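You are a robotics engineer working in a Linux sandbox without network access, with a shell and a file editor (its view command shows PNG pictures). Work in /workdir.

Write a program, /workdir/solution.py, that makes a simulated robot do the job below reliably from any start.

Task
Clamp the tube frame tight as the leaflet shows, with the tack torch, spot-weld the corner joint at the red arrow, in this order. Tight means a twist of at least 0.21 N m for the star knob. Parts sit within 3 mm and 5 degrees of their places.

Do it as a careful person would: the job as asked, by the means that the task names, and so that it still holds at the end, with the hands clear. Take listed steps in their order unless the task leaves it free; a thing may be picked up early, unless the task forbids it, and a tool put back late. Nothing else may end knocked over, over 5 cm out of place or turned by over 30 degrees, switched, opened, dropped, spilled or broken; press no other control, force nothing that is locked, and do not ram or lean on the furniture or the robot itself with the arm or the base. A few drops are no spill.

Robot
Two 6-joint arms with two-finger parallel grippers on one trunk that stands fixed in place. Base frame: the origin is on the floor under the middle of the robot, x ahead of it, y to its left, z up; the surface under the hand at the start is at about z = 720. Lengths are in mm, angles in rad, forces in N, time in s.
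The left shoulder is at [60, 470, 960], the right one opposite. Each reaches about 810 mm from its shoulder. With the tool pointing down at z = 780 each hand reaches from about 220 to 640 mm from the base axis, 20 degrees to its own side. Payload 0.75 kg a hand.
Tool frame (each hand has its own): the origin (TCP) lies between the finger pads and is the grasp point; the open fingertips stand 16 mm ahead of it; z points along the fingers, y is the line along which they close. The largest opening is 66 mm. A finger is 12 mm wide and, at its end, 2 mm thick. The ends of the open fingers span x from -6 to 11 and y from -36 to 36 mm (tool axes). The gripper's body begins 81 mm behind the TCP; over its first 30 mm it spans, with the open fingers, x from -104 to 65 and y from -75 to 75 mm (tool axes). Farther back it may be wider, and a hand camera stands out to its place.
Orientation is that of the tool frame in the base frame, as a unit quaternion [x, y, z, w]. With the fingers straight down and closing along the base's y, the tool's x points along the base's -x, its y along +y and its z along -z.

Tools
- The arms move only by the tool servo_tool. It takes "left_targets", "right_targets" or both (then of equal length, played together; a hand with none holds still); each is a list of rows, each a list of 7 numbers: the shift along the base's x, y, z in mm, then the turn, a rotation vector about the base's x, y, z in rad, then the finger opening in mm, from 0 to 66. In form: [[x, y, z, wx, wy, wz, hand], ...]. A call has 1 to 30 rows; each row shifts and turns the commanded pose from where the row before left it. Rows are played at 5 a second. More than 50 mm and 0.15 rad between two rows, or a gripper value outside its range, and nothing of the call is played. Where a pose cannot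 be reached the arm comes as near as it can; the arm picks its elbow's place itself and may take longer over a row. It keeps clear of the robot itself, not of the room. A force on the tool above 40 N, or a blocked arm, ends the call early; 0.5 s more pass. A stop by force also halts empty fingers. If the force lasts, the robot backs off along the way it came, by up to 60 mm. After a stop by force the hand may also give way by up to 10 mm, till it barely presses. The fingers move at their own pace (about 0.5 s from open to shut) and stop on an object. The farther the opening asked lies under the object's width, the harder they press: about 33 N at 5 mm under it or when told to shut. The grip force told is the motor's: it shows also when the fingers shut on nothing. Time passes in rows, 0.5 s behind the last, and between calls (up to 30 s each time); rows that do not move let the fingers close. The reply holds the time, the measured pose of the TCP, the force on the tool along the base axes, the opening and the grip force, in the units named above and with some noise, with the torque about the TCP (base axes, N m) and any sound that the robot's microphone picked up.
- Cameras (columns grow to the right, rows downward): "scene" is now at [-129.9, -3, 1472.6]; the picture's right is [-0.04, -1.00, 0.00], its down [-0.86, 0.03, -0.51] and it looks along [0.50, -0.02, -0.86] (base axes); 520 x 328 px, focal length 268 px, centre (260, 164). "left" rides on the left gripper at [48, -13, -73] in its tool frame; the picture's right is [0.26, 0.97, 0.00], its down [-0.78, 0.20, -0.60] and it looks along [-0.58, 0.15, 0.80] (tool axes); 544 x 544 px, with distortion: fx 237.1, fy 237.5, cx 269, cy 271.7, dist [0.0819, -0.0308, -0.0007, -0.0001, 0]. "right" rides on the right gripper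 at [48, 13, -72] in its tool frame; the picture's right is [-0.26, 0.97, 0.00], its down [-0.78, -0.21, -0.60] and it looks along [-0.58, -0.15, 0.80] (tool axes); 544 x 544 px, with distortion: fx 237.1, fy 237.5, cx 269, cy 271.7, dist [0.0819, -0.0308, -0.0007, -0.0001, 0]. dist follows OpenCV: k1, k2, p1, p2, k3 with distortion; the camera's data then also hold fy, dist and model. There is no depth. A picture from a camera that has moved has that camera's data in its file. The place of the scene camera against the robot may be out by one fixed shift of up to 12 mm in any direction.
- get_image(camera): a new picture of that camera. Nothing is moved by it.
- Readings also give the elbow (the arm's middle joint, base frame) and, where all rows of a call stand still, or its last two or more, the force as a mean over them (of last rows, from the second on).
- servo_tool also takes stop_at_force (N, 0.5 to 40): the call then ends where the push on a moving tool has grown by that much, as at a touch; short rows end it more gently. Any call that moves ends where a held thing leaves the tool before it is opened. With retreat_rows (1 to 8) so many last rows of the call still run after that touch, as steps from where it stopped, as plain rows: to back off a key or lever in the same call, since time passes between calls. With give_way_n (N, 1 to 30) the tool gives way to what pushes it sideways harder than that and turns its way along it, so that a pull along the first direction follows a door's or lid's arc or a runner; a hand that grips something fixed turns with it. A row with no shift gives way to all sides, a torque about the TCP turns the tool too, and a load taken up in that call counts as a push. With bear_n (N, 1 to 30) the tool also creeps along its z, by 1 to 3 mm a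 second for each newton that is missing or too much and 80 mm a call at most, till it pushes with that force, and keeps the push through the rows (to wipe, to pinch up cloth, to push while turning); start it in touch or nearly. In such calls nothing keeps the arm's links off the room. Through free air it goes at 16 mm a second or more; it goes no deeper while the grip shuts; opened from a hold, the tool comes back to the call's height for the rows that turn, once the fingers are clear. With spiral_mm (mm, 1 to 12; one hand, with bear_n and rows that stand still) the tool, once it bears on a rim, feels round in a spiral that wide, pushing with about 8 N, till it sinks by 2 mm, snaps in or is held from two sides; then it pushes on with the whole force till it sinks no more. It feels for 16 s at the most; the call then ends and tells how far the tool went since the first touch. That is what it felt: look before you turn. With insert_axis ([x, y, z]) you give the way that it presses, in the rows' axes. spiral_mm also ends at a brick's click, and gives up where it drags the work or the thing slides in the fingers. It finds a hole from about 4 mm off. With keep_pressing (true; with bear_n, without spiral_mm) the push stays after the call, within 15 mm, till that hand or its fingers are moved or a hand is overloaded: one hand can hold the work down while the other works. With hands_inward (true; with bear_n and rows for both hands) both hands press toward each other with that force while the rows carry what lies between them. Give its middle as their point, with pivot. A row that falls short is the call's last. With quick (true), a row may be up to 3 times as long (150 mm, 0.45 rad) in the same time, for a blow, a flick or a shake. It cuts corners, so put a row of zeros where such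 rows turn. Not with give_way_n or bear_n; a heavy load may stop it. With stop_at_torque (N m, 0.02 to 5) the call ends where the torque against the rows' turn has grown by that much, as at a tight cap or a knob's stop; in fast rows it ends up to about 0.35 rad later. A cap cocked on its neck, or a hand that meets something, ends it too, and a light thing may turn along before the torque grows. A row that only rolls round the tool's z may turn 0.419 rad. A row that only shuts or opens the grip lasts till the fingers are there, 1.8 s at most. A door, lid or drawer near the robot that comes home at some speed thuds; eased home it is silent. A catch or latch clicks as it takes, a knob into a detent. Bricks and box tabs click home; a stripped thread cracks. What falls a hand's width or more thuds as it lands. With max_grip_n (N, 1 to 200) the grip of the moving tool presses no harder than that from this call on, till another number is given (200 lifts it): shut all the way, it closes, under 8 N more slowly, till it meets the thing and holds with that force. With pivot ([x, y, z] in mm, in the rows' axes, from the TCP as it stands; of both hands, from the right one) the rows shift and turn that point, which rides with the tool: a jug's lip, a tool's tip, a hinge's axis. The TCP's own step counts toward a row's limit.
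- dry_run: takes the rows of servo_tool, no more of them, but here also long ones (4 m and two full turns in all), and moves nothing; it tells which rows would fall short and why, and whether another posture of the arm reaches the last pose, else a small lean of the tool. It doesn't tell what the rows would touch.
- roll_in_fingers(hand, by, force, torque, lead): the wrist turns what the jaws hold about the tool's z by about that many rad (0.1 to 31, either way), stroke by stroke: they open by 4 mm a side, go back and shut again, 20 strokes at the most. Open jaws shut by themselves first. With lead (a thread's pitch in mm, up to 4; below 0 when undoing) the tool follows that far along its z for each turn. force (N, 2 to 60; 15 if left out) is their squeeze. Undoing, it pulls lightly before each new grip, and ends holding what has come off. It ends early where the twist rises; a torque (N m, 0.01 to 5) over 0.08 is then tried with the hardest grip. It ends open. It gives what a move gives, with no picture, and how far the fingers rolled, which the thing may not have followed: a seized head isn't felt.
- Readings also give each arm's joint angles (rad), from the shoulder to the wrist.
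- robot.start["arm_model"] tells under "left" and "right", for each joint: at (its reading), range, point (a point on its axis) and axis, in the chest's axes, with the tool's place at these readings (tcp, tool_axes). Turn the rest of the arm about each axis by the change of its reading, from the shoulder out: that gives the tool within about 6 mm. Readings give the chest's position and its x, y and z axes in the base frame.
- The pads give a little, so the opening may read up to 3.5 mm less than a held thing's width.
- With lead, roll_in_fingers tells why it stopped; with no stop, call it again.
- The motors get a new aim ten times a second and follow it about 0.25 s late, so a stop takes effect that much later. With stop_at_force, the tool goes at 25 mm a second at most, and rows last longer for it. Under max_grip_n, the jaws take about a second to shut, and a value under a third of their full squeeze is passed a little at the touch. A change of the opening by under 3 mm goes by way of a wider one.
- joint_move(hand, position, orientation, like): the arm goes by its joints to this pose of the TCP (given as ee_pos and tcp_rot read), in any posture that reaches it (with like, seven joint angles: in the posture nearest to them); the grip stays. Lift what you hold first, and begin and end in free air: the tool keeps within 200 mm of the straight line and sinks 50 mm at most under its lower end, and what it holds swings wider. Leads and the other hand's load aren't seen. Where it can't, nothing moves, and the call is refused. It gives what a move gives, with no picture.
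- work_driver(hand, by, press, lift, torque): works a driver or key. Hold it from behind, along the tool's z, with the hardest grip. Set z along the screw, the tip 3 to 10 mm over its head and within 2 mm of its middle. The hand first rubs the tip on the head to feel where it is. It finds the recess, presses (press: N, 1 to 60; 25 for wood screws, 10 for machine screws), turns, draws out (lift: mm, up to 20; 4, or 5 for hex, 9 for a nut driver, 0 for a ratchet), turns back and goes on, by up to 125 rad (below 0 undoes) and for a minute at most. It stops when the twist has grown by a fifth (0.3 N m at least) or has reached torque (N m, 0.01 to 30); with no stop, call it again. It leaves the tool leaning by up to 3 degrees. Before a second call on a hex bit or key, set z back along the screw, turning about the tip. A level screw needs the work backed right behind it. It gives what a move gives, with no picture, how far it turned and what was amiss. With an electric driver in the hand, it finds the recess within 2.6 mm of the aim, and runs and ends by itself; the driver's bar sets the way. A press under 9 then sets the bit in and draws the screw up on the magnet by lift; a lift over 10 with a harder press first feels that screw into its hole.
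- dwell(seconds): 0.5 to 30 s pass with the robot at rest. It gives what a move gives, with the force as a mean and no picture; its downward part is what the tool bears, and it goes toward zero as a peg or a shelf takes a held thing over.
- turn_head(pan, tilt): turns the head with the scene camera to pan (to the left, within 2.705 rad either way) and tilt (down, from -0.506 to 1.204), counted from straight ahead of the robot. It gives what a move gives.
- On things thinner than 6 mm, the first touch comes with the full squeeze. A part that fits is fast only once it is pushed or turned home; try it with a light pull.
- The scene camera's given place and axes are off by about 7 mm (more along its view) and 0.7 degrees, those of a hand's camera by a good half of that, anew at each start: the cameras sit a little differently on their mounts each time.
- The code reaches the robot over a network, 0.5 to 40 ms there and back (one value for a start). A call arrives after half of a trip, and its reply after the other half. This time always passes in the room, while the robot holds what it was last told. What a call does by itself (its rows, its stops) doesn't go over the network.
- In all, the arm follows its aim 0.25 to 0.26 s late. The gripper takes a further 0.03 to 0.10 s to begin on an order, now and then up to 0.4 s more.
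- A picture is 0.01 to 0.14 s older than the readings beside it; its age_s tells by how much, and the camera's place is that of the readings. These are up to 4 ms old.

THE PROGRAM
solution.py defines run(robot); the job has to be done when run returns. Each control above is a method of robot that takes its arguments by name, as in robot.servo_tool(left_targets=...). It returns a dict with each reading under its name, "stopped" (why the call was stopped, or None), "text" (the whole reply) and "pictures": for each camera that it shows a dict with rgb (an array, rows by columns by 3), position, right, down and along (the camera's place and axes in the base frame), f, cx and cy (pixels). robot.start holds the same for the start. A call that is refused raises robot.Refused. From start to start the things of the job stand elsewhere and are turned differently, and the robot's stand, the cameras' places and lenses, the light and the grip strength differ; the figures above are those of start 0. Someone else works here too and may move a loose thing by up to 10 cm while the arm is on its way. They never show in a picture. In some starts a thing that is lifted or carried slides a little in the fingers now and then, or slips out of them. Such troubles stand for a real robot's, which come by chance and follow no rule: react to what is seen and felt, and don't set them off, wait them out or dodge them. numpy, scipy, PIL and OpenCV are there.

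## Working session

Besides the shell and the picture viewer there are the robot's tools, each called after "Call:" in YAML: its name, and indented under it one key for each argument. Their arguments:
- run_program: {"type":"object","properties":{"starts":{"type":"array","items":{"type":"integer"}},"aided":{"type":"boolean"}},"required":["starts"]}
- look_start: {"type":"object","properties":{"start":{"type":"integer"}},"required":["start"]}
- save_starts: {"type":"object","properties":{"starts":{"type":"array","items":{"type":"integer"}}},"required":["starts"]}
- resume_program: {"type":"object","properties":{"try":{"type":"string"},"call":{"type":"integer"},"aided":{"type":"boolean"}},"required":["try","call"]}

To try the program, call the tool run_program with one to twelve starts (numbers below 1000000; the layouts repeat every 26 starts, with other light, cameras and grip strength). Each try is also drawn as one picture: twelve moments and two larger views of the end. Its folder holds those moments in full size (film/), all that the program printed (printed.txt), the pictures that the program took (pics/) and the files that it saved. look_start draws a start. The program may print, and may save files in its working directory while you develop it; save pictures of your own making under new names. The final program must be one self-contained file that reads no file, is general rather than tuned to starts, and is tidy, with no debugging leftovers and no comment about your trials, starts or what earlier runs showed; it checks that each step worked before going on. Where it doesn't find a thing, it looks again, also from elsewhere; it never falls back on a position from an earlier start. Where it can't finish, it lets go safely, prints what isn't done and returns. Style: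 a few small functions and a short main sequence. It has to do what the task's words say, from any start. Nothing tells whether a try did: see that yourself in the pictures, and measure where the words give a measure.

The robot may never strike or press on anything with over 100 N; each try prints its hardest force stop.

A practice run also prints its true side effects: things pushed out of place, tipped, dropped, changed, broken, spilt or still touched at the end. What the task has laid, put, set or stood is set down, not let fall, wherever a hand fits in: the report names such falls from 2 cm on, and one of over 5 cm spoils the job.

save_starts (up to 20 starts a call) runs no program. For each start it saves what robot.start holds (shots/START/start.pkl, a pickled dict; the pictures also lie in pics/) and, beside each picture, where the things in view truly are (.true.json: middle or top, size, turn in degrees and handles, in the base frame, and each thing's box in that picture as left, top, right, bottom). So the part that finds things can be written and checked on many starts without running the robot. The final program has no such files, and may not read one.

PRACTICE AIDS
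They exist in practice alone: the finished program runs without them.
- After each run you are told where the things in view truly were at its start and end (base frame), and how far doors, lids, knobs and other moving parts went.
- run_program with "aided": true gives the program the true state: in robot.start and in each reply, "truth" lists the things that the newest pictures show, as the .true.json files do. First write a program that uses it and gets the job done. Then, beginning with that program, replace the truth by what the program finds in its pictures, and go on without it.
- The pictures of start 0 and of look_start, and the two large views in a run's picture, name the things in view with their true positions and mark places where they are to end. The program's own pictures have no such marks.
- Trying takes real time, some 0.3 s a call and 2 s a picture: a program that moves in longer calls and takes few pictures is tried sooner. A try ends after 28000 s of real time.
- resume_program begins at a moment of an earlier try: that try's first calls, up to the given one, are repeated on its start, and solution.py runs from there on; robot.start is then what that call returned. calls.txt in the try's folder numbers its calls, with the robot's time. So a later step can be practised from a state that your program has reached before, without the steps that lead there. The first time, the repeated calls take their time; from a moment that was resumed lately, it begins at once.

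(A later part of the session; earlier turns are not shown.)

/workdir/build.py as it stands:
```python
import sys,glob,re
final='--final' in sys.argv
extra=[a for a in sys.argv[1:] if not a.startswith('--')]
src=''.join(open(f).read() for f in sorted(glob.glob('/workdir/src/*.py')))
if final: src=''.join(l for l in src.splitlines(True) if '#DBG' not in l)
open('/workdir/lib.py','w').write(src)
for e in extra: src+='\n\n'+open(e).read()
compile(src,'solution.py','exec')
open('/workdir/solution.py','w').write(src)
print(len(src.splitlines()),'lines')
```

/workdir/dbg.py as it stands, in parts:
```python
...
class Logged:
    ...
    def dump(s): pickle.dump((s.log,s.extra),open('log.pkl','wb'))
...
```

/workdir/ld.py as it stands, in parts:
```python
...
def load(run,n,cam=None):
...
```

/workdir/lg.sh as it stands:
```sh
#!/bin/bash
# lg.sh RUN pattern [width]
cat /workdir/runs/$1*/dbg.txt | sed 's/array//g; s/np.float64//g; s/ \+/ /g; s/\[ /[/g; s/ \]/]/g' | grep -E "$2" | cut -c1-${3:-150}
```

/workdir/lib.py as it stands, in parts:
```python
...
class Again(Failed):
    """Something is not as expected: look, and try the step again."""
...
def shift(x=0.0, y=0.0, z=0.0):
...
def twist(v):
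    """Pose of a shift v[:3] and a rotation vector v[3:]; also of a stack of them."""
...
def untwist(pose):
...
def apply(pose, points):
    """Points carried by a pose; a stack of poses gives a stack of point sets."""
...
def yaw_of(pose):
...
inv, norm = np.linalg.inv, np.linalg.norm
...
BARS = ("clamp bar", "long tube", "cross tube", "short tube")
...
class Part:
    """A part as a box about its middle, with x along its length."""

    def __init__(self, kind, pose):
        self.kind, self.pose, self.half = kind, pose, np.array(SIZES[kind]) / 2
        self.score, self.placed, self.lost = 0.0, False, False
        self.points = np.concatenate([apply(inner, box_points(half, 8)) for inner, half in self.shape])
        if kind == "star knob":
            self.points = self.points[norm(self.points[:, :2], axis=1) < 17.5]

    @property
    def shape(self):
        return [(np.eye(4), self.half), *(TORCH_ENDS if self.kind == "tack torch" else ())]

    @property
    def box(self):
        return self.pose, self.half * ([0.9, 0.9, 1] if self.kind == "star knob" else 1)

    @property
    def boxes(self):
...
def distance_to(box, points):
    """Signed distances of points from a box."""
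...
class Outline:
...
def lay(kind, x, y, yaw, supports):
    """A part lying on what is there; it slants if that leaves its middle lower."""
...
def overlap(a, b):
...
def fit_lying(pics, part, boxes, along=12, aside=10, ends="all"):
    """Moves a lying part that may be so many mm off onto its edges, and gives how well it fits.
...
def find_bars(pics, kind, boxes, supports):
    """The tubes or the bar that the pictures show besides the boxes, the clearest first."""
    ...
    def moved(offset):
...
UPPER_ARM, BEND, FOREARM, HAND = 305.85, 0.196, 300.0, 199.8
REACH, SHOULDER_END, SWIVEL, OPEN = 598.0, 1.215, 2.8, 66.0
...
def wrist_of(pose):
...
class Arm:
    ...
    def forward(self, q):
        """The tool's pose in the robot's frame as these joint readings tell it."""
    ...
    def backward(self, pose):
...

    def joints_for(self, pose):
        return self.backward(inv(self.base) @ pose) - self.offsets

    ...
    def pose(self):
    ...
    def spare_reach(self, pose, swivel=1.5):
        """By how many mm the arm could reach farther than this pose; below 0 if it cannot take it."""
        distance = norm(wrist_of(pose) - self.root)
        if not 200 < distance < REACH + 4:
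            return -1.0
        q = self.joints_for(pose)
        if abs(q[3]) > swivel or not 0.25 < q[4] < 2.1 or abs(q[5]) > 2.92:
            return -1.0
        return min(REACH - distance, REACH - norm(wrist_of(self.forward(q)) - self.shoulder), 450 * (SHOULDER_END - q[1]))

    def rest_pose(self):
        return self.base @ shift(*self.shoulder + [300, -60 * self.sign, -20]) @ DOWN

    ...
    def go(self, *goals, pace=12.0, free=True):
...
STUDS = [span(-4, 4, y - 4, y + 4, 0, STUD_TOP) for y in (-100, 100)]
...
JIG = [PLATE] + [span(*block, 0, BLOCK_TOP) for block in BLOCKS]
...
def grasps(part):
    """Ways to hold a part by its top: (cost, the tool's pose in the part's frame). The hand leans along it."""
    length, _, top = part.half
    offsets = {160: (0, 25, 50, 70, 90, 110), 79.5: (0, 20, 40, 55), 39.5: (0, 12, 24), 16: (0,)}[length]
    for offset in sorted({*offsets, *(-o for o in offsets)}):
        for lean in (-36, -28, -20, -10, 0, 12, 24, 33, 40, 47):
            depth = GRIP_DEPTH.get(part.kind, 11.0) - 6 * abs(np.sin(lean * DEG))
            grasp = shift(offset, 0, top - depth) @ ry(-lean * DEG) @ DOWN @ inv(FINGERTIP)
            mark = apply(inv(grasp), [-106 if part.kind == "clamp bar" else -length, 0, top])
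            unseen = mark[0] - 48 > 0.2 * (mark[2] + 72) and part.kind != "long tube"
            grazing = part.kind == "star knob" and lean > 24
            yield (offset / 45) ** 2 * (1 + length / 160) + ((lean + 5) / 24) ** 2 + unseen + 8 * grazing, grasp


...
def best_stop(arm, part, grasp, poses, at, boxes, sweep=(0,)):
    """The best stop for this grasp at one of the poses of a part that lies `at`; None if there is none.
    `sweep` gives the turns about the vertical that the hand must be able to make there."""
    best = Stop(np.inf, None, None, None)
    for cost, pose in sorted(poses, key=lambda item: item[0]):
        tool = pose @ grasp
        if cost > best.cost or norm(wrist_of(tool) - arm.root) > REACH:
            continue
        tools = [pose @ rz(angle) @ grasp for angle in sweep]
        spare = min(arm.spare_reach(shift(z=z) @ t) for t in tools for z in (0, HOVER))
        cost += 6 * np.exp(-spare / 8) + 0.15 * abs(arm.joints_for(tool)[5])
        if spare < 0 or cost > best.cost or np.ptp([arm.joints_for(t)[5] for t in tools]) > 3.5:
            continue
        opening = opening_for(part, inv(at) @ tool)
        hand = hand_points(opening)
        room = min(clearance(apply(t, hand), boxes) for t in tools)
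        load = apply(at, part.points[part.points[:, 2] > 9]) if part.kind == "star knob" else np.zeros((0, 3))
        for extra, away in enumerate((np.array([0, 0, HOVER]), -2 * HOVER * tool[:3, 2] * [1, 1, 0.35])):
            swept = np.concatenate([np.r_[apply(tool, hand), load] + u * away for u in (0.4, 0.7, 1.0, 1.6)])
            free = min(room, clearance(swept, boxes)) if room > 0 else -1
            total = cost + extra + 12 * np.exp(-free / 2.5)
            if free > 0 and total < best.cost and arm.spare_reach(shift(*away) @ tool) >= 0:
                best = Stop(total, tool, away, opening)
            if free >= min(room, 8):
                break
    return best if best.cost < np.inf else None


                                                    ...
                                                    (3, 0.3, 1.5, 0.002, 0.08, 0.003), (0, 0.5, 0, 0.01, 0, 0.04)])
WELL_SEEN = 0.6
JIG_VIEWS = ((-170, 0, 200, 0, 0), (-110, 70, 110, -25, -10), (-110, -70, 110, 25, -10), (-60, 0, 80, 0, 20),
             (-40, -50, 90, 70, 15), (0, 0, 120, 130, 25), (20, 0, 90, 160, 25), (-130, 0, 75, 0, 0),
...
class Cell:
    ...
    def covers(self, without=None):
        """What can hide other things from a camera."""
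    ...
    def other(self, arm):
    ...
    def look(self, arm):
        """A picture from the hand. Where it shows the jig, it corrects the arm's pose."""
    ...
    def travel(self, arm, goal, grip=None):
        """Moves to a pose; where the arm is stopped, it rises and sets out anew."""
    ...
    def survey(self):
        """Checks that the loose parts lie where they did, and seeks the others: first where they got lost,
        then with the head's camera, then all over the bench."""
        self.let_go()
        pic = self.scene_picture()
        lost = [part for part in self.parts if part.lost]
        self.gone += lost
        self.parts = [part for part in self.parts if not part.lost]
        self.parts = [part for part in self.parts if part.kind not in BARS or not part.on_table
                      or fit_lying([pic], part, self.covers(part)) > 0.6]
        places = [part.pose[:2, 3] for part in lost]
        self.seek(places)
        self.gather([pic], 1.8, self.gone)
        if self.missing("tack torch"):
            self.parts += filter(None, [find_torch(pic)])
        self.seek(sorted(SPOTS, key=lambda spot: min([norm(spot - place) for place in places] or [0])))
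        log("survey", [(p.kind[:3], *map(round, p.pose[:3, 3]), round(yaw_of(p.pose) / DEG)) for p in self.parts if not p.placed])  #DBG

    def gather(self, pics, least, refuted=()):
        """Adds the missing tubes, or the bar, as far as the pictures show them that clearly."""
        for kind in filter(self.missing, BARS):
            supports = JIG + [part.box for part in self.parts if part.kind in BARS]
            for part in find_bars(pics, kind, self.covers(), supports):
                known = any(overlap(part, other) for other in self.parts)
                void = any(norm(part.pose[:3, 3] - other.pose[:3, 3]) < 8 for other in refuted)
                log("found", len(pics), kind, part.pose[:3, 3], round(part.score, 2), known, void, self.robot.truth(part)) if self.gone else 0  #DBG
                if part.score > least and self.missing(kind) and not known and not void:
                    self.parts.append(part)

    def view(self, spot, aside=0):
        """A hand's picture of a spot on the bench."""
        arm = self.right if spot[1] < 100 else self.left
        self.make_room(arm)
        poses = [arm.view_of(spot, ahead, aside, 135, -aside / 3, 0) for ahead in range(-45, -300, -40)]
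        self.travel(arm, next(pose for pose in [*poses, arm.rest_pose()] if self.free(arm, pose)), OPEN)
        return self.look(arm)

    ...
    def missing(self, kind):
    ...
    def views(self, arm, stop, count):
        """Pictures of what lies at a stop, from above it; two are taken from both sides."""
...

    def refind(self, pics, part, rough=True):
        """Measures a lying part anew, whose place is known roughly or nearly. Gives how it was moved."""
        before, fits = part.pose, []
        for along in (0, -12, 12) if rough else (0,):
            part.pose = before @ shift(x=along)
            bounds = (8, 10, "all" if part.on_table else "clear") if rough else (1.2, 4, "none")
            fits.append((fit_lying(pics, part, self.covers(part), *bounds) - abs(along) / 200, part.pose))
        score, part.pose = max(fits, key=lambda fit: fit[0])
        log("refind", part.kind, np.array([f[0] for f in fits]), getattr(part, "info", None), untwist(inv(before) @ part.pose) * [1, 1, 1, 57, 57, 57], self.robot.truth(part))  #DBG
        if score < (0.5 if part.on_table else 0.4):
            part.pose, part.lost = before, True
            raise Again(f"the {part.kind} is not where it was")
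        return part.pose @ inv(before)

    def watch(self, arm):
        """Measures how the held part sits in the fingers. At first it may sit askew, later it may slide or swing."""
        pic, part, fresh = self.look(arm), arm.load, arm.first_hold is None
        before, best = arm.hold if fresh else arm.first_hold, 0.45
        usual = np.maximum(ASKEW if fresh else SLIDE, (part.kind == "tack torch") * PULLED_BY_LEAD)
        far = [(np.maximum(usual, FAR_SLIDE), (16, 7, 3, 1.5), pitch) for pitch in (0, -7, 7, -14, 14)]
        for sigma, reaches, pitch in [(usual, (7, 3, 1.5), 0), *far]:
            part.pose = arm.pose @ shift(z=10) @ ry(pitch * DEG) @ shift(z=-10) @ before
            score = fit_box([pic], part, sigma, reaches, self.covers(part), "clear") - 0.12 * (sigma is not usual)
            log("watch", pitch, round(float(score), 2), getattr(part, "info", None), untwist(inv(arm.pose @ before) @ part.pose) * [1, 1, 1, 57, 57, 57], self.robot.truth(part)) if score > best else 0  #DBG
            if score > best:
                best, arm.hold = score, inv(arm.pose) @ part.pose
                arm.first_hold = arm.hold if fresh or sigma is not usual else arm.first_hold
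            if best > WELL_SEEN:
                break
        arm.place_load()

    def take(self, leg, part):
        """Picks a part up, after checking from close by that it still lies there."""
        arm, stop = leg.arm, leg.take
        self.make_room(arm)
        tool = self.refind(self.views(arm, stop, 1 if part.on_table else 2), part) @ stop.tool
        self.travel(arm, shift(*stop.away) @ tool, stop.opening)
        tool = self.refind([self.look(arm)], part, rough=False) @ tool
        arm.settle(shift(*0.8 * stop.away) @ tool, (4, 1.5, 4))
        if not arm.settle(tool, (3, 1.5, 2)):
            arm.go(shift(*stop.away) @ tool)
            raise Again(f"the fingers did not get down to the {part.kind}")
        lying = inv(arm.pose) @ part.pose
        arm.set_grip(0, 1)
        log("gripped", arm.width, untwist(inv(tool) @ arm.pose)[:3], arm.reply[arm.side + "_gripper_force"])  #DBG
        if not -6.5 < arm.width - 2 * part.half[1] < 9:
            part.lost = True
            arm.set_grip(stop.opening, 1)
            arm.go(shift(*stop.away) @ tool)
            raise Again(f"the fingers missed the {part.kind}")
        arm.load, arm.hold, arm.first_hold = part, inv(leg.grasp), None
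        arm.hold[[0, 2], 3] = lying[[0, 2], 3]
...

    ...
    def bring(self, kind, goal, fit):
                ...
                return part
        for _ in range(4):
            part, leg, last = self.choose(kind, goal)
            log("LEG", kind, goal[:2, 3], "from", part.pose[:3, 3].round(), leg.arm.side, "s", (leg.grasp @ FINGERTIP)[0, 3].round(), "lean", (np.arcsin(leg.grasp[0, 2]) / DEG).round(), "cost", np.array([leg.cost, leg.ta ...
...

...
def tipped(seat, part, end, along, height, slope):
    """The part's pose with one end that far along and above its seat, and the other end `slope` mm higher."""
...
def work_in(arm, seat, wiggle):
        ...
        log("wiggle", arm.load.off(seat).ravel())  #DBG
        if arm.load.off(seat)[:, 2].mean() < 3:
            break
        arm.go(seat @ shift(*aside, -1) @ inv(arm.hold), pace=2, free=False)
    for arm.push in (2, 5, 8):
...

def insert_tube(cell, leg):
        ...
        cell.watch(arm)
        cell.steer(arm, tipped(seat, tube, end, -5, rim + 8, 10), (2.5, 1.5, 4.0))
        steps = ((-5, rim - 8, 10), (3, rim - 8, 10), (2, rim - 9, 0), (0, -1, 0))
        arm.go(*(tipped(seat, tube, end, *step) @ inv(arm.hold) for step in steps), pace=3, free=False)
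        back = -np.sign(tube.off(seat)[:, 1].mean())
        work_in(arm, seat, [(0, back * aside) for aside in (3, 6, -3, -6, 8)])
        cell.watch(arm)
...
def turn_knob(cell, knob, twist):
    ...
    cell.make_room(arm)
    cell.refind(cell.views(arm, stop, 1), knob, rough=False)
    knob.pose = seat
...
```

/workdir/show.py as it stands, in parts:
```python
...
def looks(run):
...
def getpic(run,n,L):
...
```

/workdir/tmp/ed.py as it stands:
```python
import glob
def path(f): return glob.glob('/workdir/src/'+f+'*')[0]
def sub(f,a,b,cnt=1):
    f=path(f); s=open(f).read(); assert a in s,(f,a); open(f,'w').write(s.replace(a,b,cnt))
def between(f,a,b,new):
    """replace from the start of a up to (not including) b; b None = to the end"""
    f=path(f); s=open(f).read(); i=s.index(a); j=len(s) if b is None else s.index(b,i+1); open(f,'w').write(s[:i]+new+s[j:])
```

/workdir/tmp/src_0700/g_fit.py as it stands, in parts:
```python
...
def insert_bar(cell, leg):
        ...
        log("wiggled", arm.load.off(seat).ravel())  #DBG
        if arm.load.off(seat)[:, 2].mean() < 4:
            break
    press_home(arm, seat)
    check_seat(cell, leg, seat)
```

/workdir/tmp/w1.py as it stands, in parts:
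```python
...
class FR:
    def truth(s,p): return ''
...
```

```bash
cd /workdir && ./lg.sh 051_start27 '^\[(19[89]|20.|21[0-3]) ' 200; python3 show.py -1.5,2 51:27 210 212
```

```text
[202 317s] check 0.84 (270, 258, 0, 0) [0.05 -0.26 -1.48 0.05 -0.42 -0.66] T-err [0. -0.34 -1.07] yaw -0.1 tilt 0/0.3
[202 317s] CHECKPOINT 202 t 317.3
[202 317s] LEG cross tube [0. -50.] from [189. 334. -2.] left s -20.0 lean 24.0 cost [6.03 0.16 2.36] True
[204 322s] refind cross tube 0.61 (162, 150, 16, 7) [3.21 0.19 -0. 0. 0. 0.15] T-err [-9.14 1.2 -0.] yaw 0.1 tilt 0/0.0
[206 324s] refind cross tube 0.0 (108, 100, 16, 0) [-0. 0.02 -0. 0. 0. -0.08] T-err [-9.14 1.18 -0.] yaw -0.0 tilt 0/0.0
[206 324s] AGAIN the cross tube is not where it was
[208 327s] survey [('cro', 119, 385, -2, 179, 1.0), ('cro', 189, 334, -2, 173, 1.0), ('sho', 206, -125, -2, 171, 1.0), ('sho', 11, -256, -2, 167, 1.0), ('sho', -89, -256, -2, 160, 1.0), ('sho', -79, -
[208 327s] LEG cross tube [0. -50.] from [189. 334. -2.] left s -20.0 lean 24.0 cost [6.03 0.16 2.36] True
[210 333s] refind cross tube 0.61 (162, 148, 16, 7) [3.05 0.23 -0. 0. 0. 0.21] T-err [-8.84 1.12 -0.] yaw 0.1 tilt 0/0.0
[212 335s] refind cross tube 0.0 (145, 136, 16, 0) [0. -0.08 -0. 0. 0. -0.1] T-err [-8.83 1.2 -0.] yaw -0.0 tilt 0/0.0
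[212 335s] AGAIN the cross tube is not where it was
```

View /workdir/tmp/a.png

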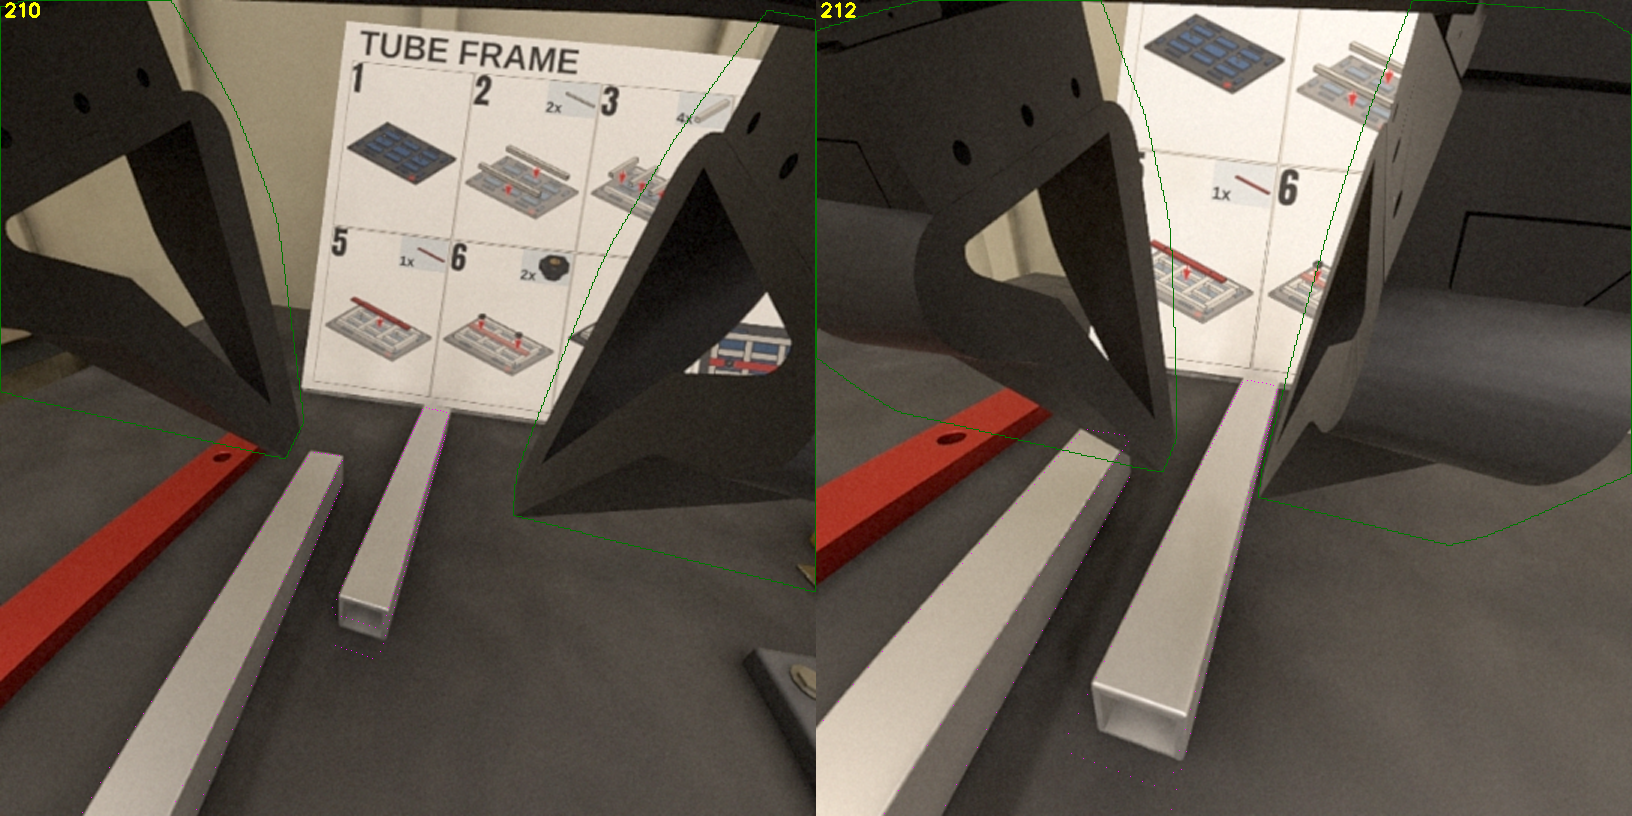

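```bash
cd /workdir && cat > tmp/w6.py <<'E'
import sys,re; sys.path.insert(0,'/workdir')
from show import *
import lib
out=[]
for run in sorted(r for pat in sys.argv[2:] for r in glob.glob('/workdir/runs/'+pat+'*')):
    log,L=looks(run); lines=open(run+'/dbg.txt').read().split('\n'); prev=None; rep={l[0]:l[3] for l in log}
    for l in lines:
        m=re.match(r'\[(\d+) \d+s\] refind (\w+ \w+)',l)
        if not m: continue
        n,kind=int(m[1]),m[2]; second=prev is not None and n-prev<=3; prev=n
        if n not in L or kind not in BARS: continue
        e=L[n]; parts=[Part(k,p) for k,p in e['parts']]
        st=[np.array(l[3][e['side']+'_ee_pos']) for l in log if l[0]<n and e['side']+'_ee_pos' in l[3]][-1]-e['tool'][:3,3]
        J=np.array([round((st[0]-15)/50)*50+15,round((st[1]-40)/50)*50+40,732])
        p=min((q for q in parts if q.kind==kind),key=lambda q:distance_to(q.box,apply(e['tool'],[[0,0,30 if second else 100]]))[0]); pic=getpic(run,n,L)
        if not p.on_table: continue
        T=[np.array(t['centre'])-J for t in rep[n].get('truth') or [] if t['name']==kind]
        if not T: continue
        t=min(T,key=lambda t:norm(t-p.pose[:3,3]))
        if norm(t-p.pose[:3,3])>18: continue
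        boxes=STUDS+[b for q in parts if q is not p for b in q.boxes]; before=p.pose; fits=[]
        for along in (0,-12,12,-6,6):
            p.pose=before@shift(x=along); fits.append((fit_lying([pic],p,boxes,8,10,'all')-abs(along)/200,p.pose))
        s3,p3=max(fits[:3],key=lambda f:f[0]); s5,p5=max(fits,key=lambda f:f[0]); p.pose=before; s2=fit_lying([pic],p,boxes,1.2,4,'none')
        err=lambda P:apply(inv(P),t)[:2]
        out.append((run[-11:],n,kind,second,s3,*err(p3),s5,*err(p5),s2,*err(p.pose)))
pickle.dump(out,open(sys.argv[1],'wb'))
E
(python3 tmp/w6.py tmp/o1.pkl 052 & python3 tmp/w6.py tmp/o2.pkl 051 049; wait); python3 - <<'E'
import pickle,numpy as np
np.set_printoptions(precision=2,suppress=True,linewidth=200)
O=pickle.load(open('/workdir/tmp/o1.pkl','rb'))+pickle.load(open('/workdir/tmp/o2.pkl','rb'))
for kind in ('long tube','cross tube','short tube','clamp bar'):
  for sec in (False,True):
    a=np.array([o[4:] for o in O if o[2]==kind and o[3]==sec and 'start27' not in o[0]])
    print(kind,sec,len(a),'rms',np.sqrt((a**2).mean(0))[[1,2,4,5,7,8]],'max',abs(a).max(0)[[1,2,4,5,7,8]],'min score',a.min(0)[[0,3,6]])
for o in O:
    if max(abs(o[5]),abs(o[8]))>3.5: print(o[:4],np.array(o[4:]))
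E
```

```text
long tube False 50 rms [1.03 0.4  1.03 0.4  1.22 0.4 ] max [1.93 1.19 1.93 1.19 4.   1.19] min score [0.7  0.7  0.81]
long tube True 45 rms [1.38 0.48 1.38 0.48 1.03 0.48] max [2.74 1.25 2.74 1.25 1.94 1.24] min score [0.85 0.85 0.84]
cross tube False 85 rms [1.4  0.47 1.24 0.47 2.12 0.47] max [6.03 1.1  3.25 1.1  9.   1.09] min score [0.47 0.7  0.81]
cross tube True 81 rms [0.95 0.47 1.12 0.47 1.29 0.47] max [3.18 1.2  3.35 1.2  3.26 1.19] min score [0.7  0.7  0.83]
short tube False 74 rms [0.71 0.45 0.67 0.45 1.3  1.15] max [2.47 1.19 2.47 1.19 6.   8.  ] min score [0.7 0.7 0. ]
short tube True 72 rms [0.95 0.52 0.95 0.52 0.74 0.52] max [2.11 1.54 2.11 1.54 2.47 1.56] min score [0.7  0.7  0.84]
clamp bar False 11 rms [0.97 0.64 0.94 0.64 2.51 0.62] max [2.07 1.08 2.07 1.08 7.01 0.95] min score [0.87 0.9  0.84]
clamp bar True 11 rms [1.92 0.66 1.92 0.66 0.88 0.67] max [3.09 1.05 3.11 1.05 2.06 1.05] min score [0.94 0.97 0.84]
('051_start27', 204, 'cross tube', False) [ 0.67 12.25  0.48  0.77  0.99  0.5   0.84 -6.01  0.43]
('051_start27', 210, 'cross tube', False) [ 0.73 11.97  0.44  0.77  0.86  0.44  0.75 -5.86  0.42]
('051_start27', 216, 'cross tube', False) [ 0.72 11.91  0.63  0.77  0.88  0.63  0.77 -5.9   0.62]
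('051_start27', 222, 'cross tube', False) [ 0.72 11.86  0.48  0.77  0.68  0.49  0.76 -5.91  0.46]
('051_start27', 226, 'cross tube', False) [ 0.69 11.93  0.49  0.77  0.88  0.49  0.78 -5.93  0.51]
('051_start27', 232, 'cross tube', False) [ 0.72 11.75  0.33  0.78  0.75  0.32  0.79 -6.    0.32]
('051_start43', 319, 'cross tube', False) [ 0.47  6.03 -0.06  0.96 -0.16 -0.06  0.84  5.   -0.05]
```

```bash
cd /workdir && sed -e "s/kind not in BARS: continue/kind in BARS: continue/" -e "s/if not p.on_table: continue/pass/" -e "s/8,10,'all')/8,10,'all' if p.on_table else 'clear')/" -e "s/if norm(t-p.pose\[:3,3\])>18/if norm((t-p.pose[:3,3])[:2])>58/" -e "s/out.append((run\[-11:\],n,kind,/out.append((run[-11:],n,kind+('' if p.on_table else ' up'),/" tmp/w6.py > tmp/w7.py && python3 tmp/w7.py tmp/o1.pkl 052 051 049; python3 - <<'E'
import pickle,numpy as np
np.set_printoptions(precision=2,suppress=True,linewidth=200)
O=pickle.load(open('/workdir/tmp/o1.pkl','rb'))
for o in sorted(O,key=lambda o:(o[2],o[3])): print(o[:4],np.array(o[7:]))
E
```

```text
('049_start39', 566, 'star knob', False) [ 0.84  0.45 -0.28  0.84  0.44 -0.29]
('049_start39', 715, 'star knob', False) [ 0.84  0.41 -0.59  0.84  0.43 -0.59]
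('049_start46', 630, 'star knob', False) [ 0.84  0.32 -0.3   0.84  0.3  -0.3 ]
('049_start46', 852, 'star knob', False) [ 0.84 -0.21  0.13  0.84 -0.17  0.13]
('051_start32', 537, 'star knob', False) [ 0.84 -0.2  -0.25  0.84 -0.2  -0.25]
('051_start32', 691, 'star knob', False) [ 0.84 -0.04 -0.06  0.84 -0.05 -0.06]
('051_start33', 568, 'star knob', False) [0.84 0.36 0.31 0.84 0.35 0.3 ]
('051_start33', 727, 'star knob', False) [ 0.84 -0.06  0.08  0.84 -0.07  0.08]
('051_start43', 560, 'star knob', False) [ 0.84  2.51 -1.3   0.84  2.55 -1.3 ]
('051_start43', 731, 'star knob', False) [0.84 4.49 0.72 0.84 3.63 0.44]
('051_start43', 750, 'star knob', False) [ 0.84  0.2  -0.61  0.    5.83  0.1 ]
('052_start53', 601, 'star knob', False) [ 0.84 -0.76  0.35  0.84 -0.72  0.35]
('052_start53', 726, 'star knob', False) [ 0.84 -0.25 -1.54  0.84 -0.22 -1.53]
('052_start60', 422, 'star knob', False) [ 0.84 -0.34 -0.21  0.84 -0.26 -0.21]
('052_start60', 562, 'star knob', False) [ 0.84  0.85 -0.73  0.84  0.89 -0.73]
('052_start66', 489, 'star knob', False) [0.84 0.31 0.48 0.84 0.25 0.46]
('052_start66', 648, 'star knob', False) [ 0.84 -0.82 -0.19  0.84 -0.8  -0.19]
('049_start39', 568, 'star knob', True) [ 0.84  0.34 -0.53  0.84  0.34 -0.53]
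('049_start39', 717, 'star knob', True) [ 0.84 -0.   -0.74  0.84  0.   -0.74]
('049_start46', 632, 'star knob', True) [ 0.84  0.16 -0.69  0.84  0.16 -0.69]
('049_start46', 854, 'star knob', True) [ 0.84 -0.47  0.28  0.84 -0.46  0.29]
('051_start32', 539, 'star knob', True) [ 0.84 -0.24 -0.47  0.84 -0.24 -0.48]
('051_start32', 693, 'star knob', True) [ 0.84  0.19 -0.07  0.84  0.19 -0.07]
('051_start33', 570, 'star knob', True) [0.84 0.31 0.4  0.84 0.31 0.4 ]
('051_start33', 729, 'star knob', True) [ 0.84 -0.1  -0.22  0.84 -0.1  -0.22]
('051_start43', 562, 'star knob', True) [ 0.84  2.5  -1.46  0.84  2.5  -1.45]
('051_start43', 733, 'star knob', True) [0.84 4.33 0.49 0.84 4.36 0.51]
('051_start43', 752, 'star knob', True) [ 0.84  0.14 -0.89  0.84  0.14 -0.89]
('052_start53', 603, 'star knob', True) [ 0.84 -0.79  0.85  0.84 -0.79  0.85]
('052_start53', 728, 'star knob', True) [ 0.84  0.07 -1.47  0.84  0.07 -1.47]
('052_start60', 424, 'star knob', True) [ 0.84  0.19 -0.2   0.84  0.18 -0.2 ]
('052_start60', 564, 'star knob', True) [ 0.84  1.11 -0.85  0.84  1.11 -0.85]
('052_start66', 491, 'star knob', True) [ 0.84  0.18 -0.31  0.84  0.18 -0.31]
('052_start66', 650, 'star knob', True) [ 0.84 -1.03 -0.32  0.84 -1.02 -0.32]
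('049_start39', 589, 'star knob up', False) [ 0.8   2.28 -0.25  0.71  1.73 -1.02]
('049_start39', 608, 'star knob up', False) [ 0.84  0.2  -0.16  0.84  0.19 -0.17]
('049_start39', 697, 'star knob up', False) [ 0.84  0.55 -0.15  0.84  0.54 -0.15]
('049_start39', 736, 'star knob up', False) [0.84 0.2  0.3  0.84 0.2  0.31]
('049_start39', 813, 'star knob up', False) [0.84 0.63 0.26 0.84 0.61 0.26]
('049_start46', 651, 'star knob up', False) [0.84 0.21 0.5  0.84 0.2  0.5 ]
('049_start46', 728, 'star knob up', False) [0.84 0.74 0.16 0.84 0.69 0.17]
('049_start46', 792, 'star knob up', False) [0.84 0.78 0.13 0.84 0.74 0.13]
('049_start46', 877, 'star knob up', False) [0.84 0.32 0.25 0.84 0.31 0.25]
('049_start46', 958, 'star knob up', False) [0.84 0.45 0.43 0.84 0.43 0.42]
('051_start32', 572, 'star knob up', False) [ 0.84  0.26 -0.1   0.84  0.25 -0.1 ]
('051_start32', 676, 'star knob up', False) [0.84 0.73 0.24 0.84 0.71 0.24]
('051_start32', 742, 'star knob up', False) [0.84 0.11 0.21 0.84 0.11 0.22]
('051_start32', 819, 'star knob up', False) [0.84 0.42 0.06 0.84 0.41 0.06]
('051_start33', 593, 'star knob up', False) [ 0.84 -0.09  0.04  0.84 -0.02  0.03]
('051_start33', 615, 'star knob up', False) [ 0.84  0.4  -0.3   0.84  0.39 -0.3 ]
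('051_start33', 714, 'star knob up', False) [0.84 0.91 0.04 0.84 0.88 0.04]
('051_start33', 750, 'star knob up', False) [0.84 0.33 0.38 0.84 0.32 0.38]
('051_start33', 830, 'star knob up', False) [ 0.84 -0.35  0.08  0.84 -0.34  0.08]
('051_start43', 591, 'star knob up', False) [0.84 0.49 0.88 0.84 0.43 0.85]
('051_start43', 714, 'star knob up', False) [0.84 0.9  0.11 0.84 0.85 0.1 ]
('051_start43', 776, 'star knob up', False) [0.84 0.08 0.1  0.84 0.08 0.1 ]
('051_start43', 862, 'star knob up', False) [0.84 0.61 0.27 0.84 0.59 0.27]
('052_start53', 621, 'star knob up', False) [ 0.84  0.18 -0.16  0.84  0.17 -0.15]
('052_start53', 708, 'star knob up', False) [ 0.84  0.45 -0.04  0.84  0.44 -0.04]
('052_start53', 753, 'star knob up', False) [0.84 0.23 0.2  0.84 0.22 0.21]
('052_start53', 833, 'star knob up', False) [0.84 0.5  0.15 0.84 0.49 0.15]
('052_start60', 447, 'star knob up', False) [ 0.84  0.3  -0.36  0.84  0.29 -0.36]
('052_start60', 542, 'star knob up', False) [ 0.84  0.43 -0.29  0.84  0.42 -0.28]
('052_start60', 582, 'star knob up', False) [0.84 0.19 0.22 0.84 0.19 0.22]
('052_start60', 664, 'star knob up', False) [0.84 0.53 0.35 0.84 0.51 0.34]
('052_start66', 537, 'star knob up', False) [ 0.84  0.5  -0.28  0.84  0.47 -0.27]
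('052_start66', 628, 'star knob up', False) [0.84 0.81 0.25 0.84 0.75 0.25]
('052_start66', 693, 'star knob up', False) [0.84 0.24 0.27 0.84 0.23 0.27]
('052_start66', 771, 'star knob up', False) [0.84 0.48 0.23 0.84 0.46 0.23]
('049_start39', 591, 'star knob up', True) [ 0.84 -0.11 -0.06  0.84 -0.11 -0.06]
('051_start33', 595, 'star knob up', True) [ 0.84  0.7  -0.07  0.84  0.7  -0.07]
('049_start39', 828, 'tack torch up', False) [  0.94 -27.58  -0.41   0.84 -28.    -0.41]
('049_start46', 981, 'tack torch up', False) [  0.93 -28.19   0.02   0.84 -30.69   0.01]
('051_start32', 848, 'tack torch up', False) [  0.95 -28.03  -0.12   0.84 -29.18  -0.12]
('051_start33', 853, 'tack torch up', False) [  0.93 -28.19  -0.48   0.84 -27.94  -0.48]
('051_start43', 879, 'tack torch up', False) [  0.96 -27.46  -0.76   0.84 -29.05  -0.75]
('052_start53', 846, 'tack torch up', False) [  0.98 -28.01  -0.91   0.84 -28.39  -0.9 ]
('052_start60', 682, 'tack torch up', False) [  0.97 -26.31  -0.29   0.84 -32.3   -0.27]
('052_start66', 788, 'tack torch up', False) [  0.93 -28.04   0.05   0.84 -28.71   0.05]
('049_start39', 830, 'tack torch up', True) [  0.99 -28.02  -0.44   0.84 -27.82  -0.44]
('049_start46', 983, 'tack torch up', True) [  1.   -28.02   0.18   0.84 -28.32   0.18]
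('051_start32', 850, 'tack torch up', True) [  0.99 -27.69  -0.07   0.84 -28.09  -0.07]
('051_start33', 855, 'tack torch up', True) [  0.98 -28.17  -0.51   0.84 -28.15  -0.51]
('051_start43', 881, 'tack torch up', True) [  0.97 -27.6   -0.72   0.84 -27.42  -0.72]
('052_start53', 848, 'tack torch up', True) [  0.99 -27.99  -0.69   0.84 -27.84  -0.69]
('052_start60', 684, 'tack torch up', True) [  0.98 -26.03  -0.2    0.84 -26.27  -0.19]
('052_start66', 790, 'tack torch up', True) [  0.98 -27.88   0.28   0.84 -28.16   0.29]
```

```bash
cd /workdir/tmp && python3 - <<'E'
from ed import *
between('f_cell','    def refind(self, pics, part, rough=True):','    def watch(self, arm):','''    def refind(self, pics, part):
        """Measures a lying part anew, and gives how it was moved. One that was lost here before may fit less well."""
        before, fits = part.pose, []
        start = lay(part.kind, *before[:2, 3], yaw_of(before), []).pose if part.on_table else before
        ends, least = ("all", 0.4 if self.was_lost(part) else 0.65) if part.on_table else ("clear", 0.4)
        for along in (0, -6, 6, -12, 12):
            part.pose = start @ shift(x=along)
            fits.append((fit_lying(pics, part, self.covers(part), 8, 10, ends) - abs(along) / 200, part.pose))
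        score, part.pose = max(fits, key=lambda fit: fit[0])
        log("refind", part.kind, np.array([f[0] for f in fits]), getattr(part, "info", None), untwist(inv(before) @ part.pose) * [1, 1, 1, 57, 57, 57], self.robot.truth(part))  #DBG
        if score < least:
            part.pose, part.lost = before, True
            raise Again(f"the {part.kind} is not where it was")
        return part.pose @ inv(before)

''')
sub('f_cell','tool = self.refind([self.look(arm)], part, rough=False) @ tool','tool = self.refind([self.look(arm)], part) @ tool')
sub('h_knob','cell.refind(cell.views(arm, stop, 1), knob, rough=False)','cell.refind(cell.views(arm, stop, 1), knob)')
sub('f_cell','self.gather([pic], 1.8, self.gone)','self.gather([pic], 1.8)')
between('f_cell','    def gather(self, pics, least, refuted=()):','    def view(self','''    def gather(self, pics, least):
        """Adds the missing tubes, or the bar, as far as the pictures show them that clearly.
        Where one got lost, only two pictures count."""
        for kind in filter(self.missing, BARS):
            supports = JIG + [part.box for part in self.parts if part.kind in BARS]
            for part in find_bars(pics, kind, self.covers(), supports):
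                known = any(overlap(part, other) for other in self.parts)
                void = len(pics) == 1 and self.was_lost(part)
                log("found", len(pics), kind, part.pose[:3, 3], round(part.score, 2), known, void, self.robot.truth(part)) if self.gone else 0  #DBG
                if part.score > least and self.missing(kind) and not known and not void:
                    self.parts.append(part)

    def was_lost(self, part):
        return any(norm(part.pose[:3, 3] - other.pose[:3, 3]) < 8 for other in self.gone)

''')
sub('f_cell','if best > WELL_SEEN:','if best > 0.6:')
sub('f_cell','WELL_SEEN = 0.6\n','')
# arm
between('d_arm','    def joints_for(self, pose):','    @property\n    def pose(self):','''    def stretch(self, pose):
        """The joints that a pose would need, and how many mm of reach they leave to the wrist."""
        q = self.backward(inv(self.base) @ pose) - self.offsets
        distance = max(norm(wrist_of(pose) - self.root), norm(wrist_of(self.forward(q)) - self.shoulder))
        return q, min(REACH - distance, UPPER_ARM * np.sin(q[2] - BEND) * (SHOULDER_END - q[1]))

    def joints_for(self, pose):
        """The joints for a pose. Where the arm is too short for it, the hand leans towards the shoulder."""
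        for _ in range(10):
            q, spare = self.stretch(pose)
            if spare > -1:
                break
            axis = np.cross([0, 0, 1], self.root - pose[:3, 3]) @ pose[:3, :3]
            pose = pose @ twist([0, 0, 0, *axis / norm(axis) * min(-spare / HAND, 0.05)])
        return q

''')
between('d_arm','''        distance = norm(wrist_of(pose) - self.root)
        if not 200''','    def rest_pose','''        if not 200 < norm(wrist_of(pose) - self.root) < REACH:
            return -1.0
        q, spare = self.stretch(pose)
        return spare if abs(q[3]) < swivel and 0.25 < q[4] < 2.1 and abs(q[5]) < 2.92 else -1.0

''')
sub('e_plan','(-36, -28, -20, -10, 0, 12, 24, 33, 40, 47)','(-36, -28, -20, -10, 0, 12, 24, 33, 40, 47, 55, 63)')
sub('e_plan','6 * np.exp(-spare / 8)','6 * np.exp(-spare / 6)')
sub('g_fit','mean() < 3:\n            break\n        arm.go(seat @ shift(*aside','mean() < 4:\n            break\n        arm.go(seat @ shift(*aside')
sub('g_fit','''    for _ in range(4):
        cell.travel(arm, shift(z=rim + 20)''','''    for attempt in range(4):
        inside, against = -6 - attempt, 3.5 + attempt
        cell.travel(arm, shift(z=rim + 20)''')
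sub('g_fit','tipped(seat, tube, end, -5, rim + 8, 10)','tipped(seat, tube, end, inside, rim + 8, 10)')
sub('g_fit','steps = ((-5, rim - 8, 10), (3, rim - 8, 10), (2, rim - 9, 0), (0, -1, 0))','steps = ((inside, rim - 8, 10), (against, rim - 8, 10), (against - 1, rim - 9, 0), (0, -1, 0))')
sub('g_fit','(3, 6, -3, -6, 8)','(3, 6, -3, -6)')
E
cd .. && python3 build.py && python3 tmp/slips.py 04 05; cat tmp/p1.py
```

```text
1810 lines
/050_start39 63 left the commanded pose is now the measured one | grip at [455. 517. 767.] w 33.0 t+7.1 calls 6 start [-3.  3. -2.] end [ 23. -36.  38.] dur 2.3 rows 26
/050_start46 177 right the commanded pose is now the measured one | grip at [410. -23. 782.] w 33.0 t+128.3 calls 80 start [ 51. -97.   2.] end [  56. -102.   25.] dur 1.7 rows 7
/051_start28 331 right the commanded pose is now the measured one | grip at [ 449. -181.  773.] w 28.0 t+8.4 calls 6 start [-1. -1.  1.] end [-58. 104.  40.] dur 3.5 rows 24
/051_start33 295 right the commanded pose is now the measured one | grip at [ 664. -226.  772.] w 31.1 t+7.5 calls 6 start [-4. -1.  2.] end [-4.  4. 91.] dur 2.6 rows 30
/051_start35 68 left the commanded pose is now the measured one | grip at [502. 157. 775.] w 28.1 t+9.2 calls 8 start [-5.  0. -3.] end [ -5.   2. 101.] dur 2.5 rows 30
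/051_start42 170 left the commanded pose is now the measured one | grip at [349. 415. 774.] w 27.9 t+6.7 calls 6 start [-3.  1. -0.] end [ 42. -70.  11.] dur 2.0 rows 12
/052_start55 193 left the commanded pose is now the measured one | grip at [460. 384. 770.] w 28.1 t+5.2 calls 5 start [  1.   1. -27.] end [1. 2. 2.] dur 2.2 rows 6
"""offline planner stress test"""
import sys,time; sys.path.insert(0,'/workdir'); sys.path.insert(0,'/workdir/tmp')
from s3 import *
import lib
lib.log=lambda *a:None
def make(n):
    st=pickle.load(open(f'/workdir/shots/{n}/start.pkl','rb'))
    class R: start=st
    cell=Cell(R); JJ={(465,-60):(0,6,14,19,25),(415,-10):(1,4,8,11,21,22),(465,40):(2,12,23,24),(465,-10):(3,5,10),(515,-10):(7,),(515,-60):(9,15,18),(415,40):(13,16),(515,-110):(17,),(465,-110):(20,)}
    J=np.array([*next(k for k,v in JJ.items() if n in v),732]); cell.base=shift(*-J)
    for a in cell.arms: a.base=a.fitted_base=cell.base
    tr={}
    for f in glob.glob(f'/workdir/shots/{n}/pics/*.true.json'):
        t=json.load(open(f)); t=t if isinstance(t,list) else t['things']
        for x in t: tr[(x['name'],*x['centre'])]=x
    cell.parts=[Part(t['name'],flat(*(np.array(t['centre'])-J)[:2],TABLE+SIZES[t['name']][2]/2,t['yaw']*DEG)) for t in tr.values() if t['name'] in BARS+('star knob',)]
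    torch=Part('tack torch',shift(60,-420,TORCH_HEIGHT)); cell.parts.append(torch)
    cell.fixed=GROUND+SURROUNDINGS+carried(cell.base,TRUNK); cell.fixtures=STUDS+carried(torch.pose,STAND)+carried(shift(195,65,33),BUTTON_BOX)
    return cell,J
SEATS=TUBE_SEATS+[('clamp bar',flat(0,0,25,np.pi/2)),('star knob',flat(0,100,47)),('star knob',flat(0,-100,47))]
def can_shove(cell,part,goal):
    boxes=cell.obstacles(part)
    for moved,(arm,tools) in shoves(cell.arms,part,cell.supports(),boxes):
        if plan_leg(cell.arms,moved,goal,cell.rests(moved),boxes): return (moved.pose[:2,3]-part.pose[:2,3]).round()
if __name__=='__main__':
  rng=np.random.default_rng(int(sys.argv[1]))
  for trial in range(int(sys.argv[2])):
    n=rng.integers(26); cell,J=make(n); k=rng.integers(15)
    if not any(p.kind==SEATS[k][0] for p in cell.parts): continue
    # the moved part is the last of its kind, or the one just asked for
    for kind,seat in SEATS[:k]:
        c=[p for p in cell.parts if p.kind==kind and not p.placed]
        if c: p=c[rng.integers(len(c))]; p.pose,p.placed=seat,True
    kind,goal=SEATS[k]; c=[p for p in cell.parts if p.kind==kind and not p.placed]
    if not c: continue
    part=c[rng.integers(len(c))]; old=part.pose
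    for _ in range(200):
        a=rng.uniform(0,6.28); d=rng.uniform(10,90)
        part.pose=shift(d*np.cos(a),d*np.sin(a))@old@rz(rng.normal()*.1)
        pts=apply(part.pose,part.points)
        if clearance(pts,cell.covers(part)+[PLATE]+SURROUNDINGS)>1 and pts[:,0].min()+J[0]>225 and abs(pts[:,1]).max()<600: break
    t0=time.time(); plan=plan_leg(cell.arms,part,goal,cell.rests(part),cell.obstacles(part))
    print(n,J[:2],kind,goal[:2,3],part.pose[:2,3].round(),round(yaw_of(part.pose)/DEG),'left',len(c),('ok %.0f'%plan[0].cost) if plan else ('NOPLAN',can_shove(cell,part,goal),'gap %.1f'%clearance(pts,cell.covers(part)+[PLATE])),'%.0fs'%(time.time()-t0),flush=True)
```

```bash
cd /workdir && python3 build.py && grep -n "def stretch" -A22 src/d_arm.py && (timeout 150 python3 tmp/p1.py 11 200 > tmp/o1.txt 2>&1 & timeout 150 python3 tmp/p1.py 12 200 > tmp/o2.txt 2>&1; wait); cat tmp/o1.txt tmp/o2.txt | wc -l; cat tmp/o1.txt tmp/o2.txt | grep -v ' ok [0-9] \| ok 1[0-9] ' | head -30
```

```text
1810 lines
84:    def stretch(self, pose):
85-        """The joints that a pose would need, and how many mm of reach they leave to the wrist."""
86-        q = self.backward(inv(self.base) @ pose) - self.offsets
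87-        distance = max(norm(wrist_of(pose) - self.root), norm(wrist_of(self.forward(q)) - self.shoulder))
88-        return q, min(REACH - distance, UPPER_ARM * np.sin(q[2] - BEND) * (SHOULDER_END - q[1]))
89-
90-    def joints_for(self, pose):
91-        """The joints for a pose. Where the arm is too short for it, the hand leans towards the shoulder."""
92-        for _ in range(10):
93-            q, spare = self.stretch(pose)
94-            if spare > -1:
95-                break
96-            axis = np.cross([0, 0, 1], self.root - pose[:3, 3]) @ pose[:3, :3]
97-            pose = pose @ twist([0, 0, 0, *axis / norm(axis) * min(-spare / HAND, 0.05)])
98-        return q
99-
100-    @property
101-    def pose(self):
102-        return self.pose_at(self.q)
103-
104-    @property
105-    def root(self):
106-        return apply(self.base, self.shoulder)
128
18 [515 -60] long tube [90.  0.] [ 31. 236.] 4 left 1 ok 32 3s
3 [465 -10] star knob [  0. 100.] [ -68. -426.] -13 left 2 ok 20 6s
9 [515 -60] long tube [90.  0.] [-33. 252.] -12 left 1 ok 32 2s
18 [515 -60] long tube [90.  0.] [  6. 273.] -3 left 1 ok 32 2s
```

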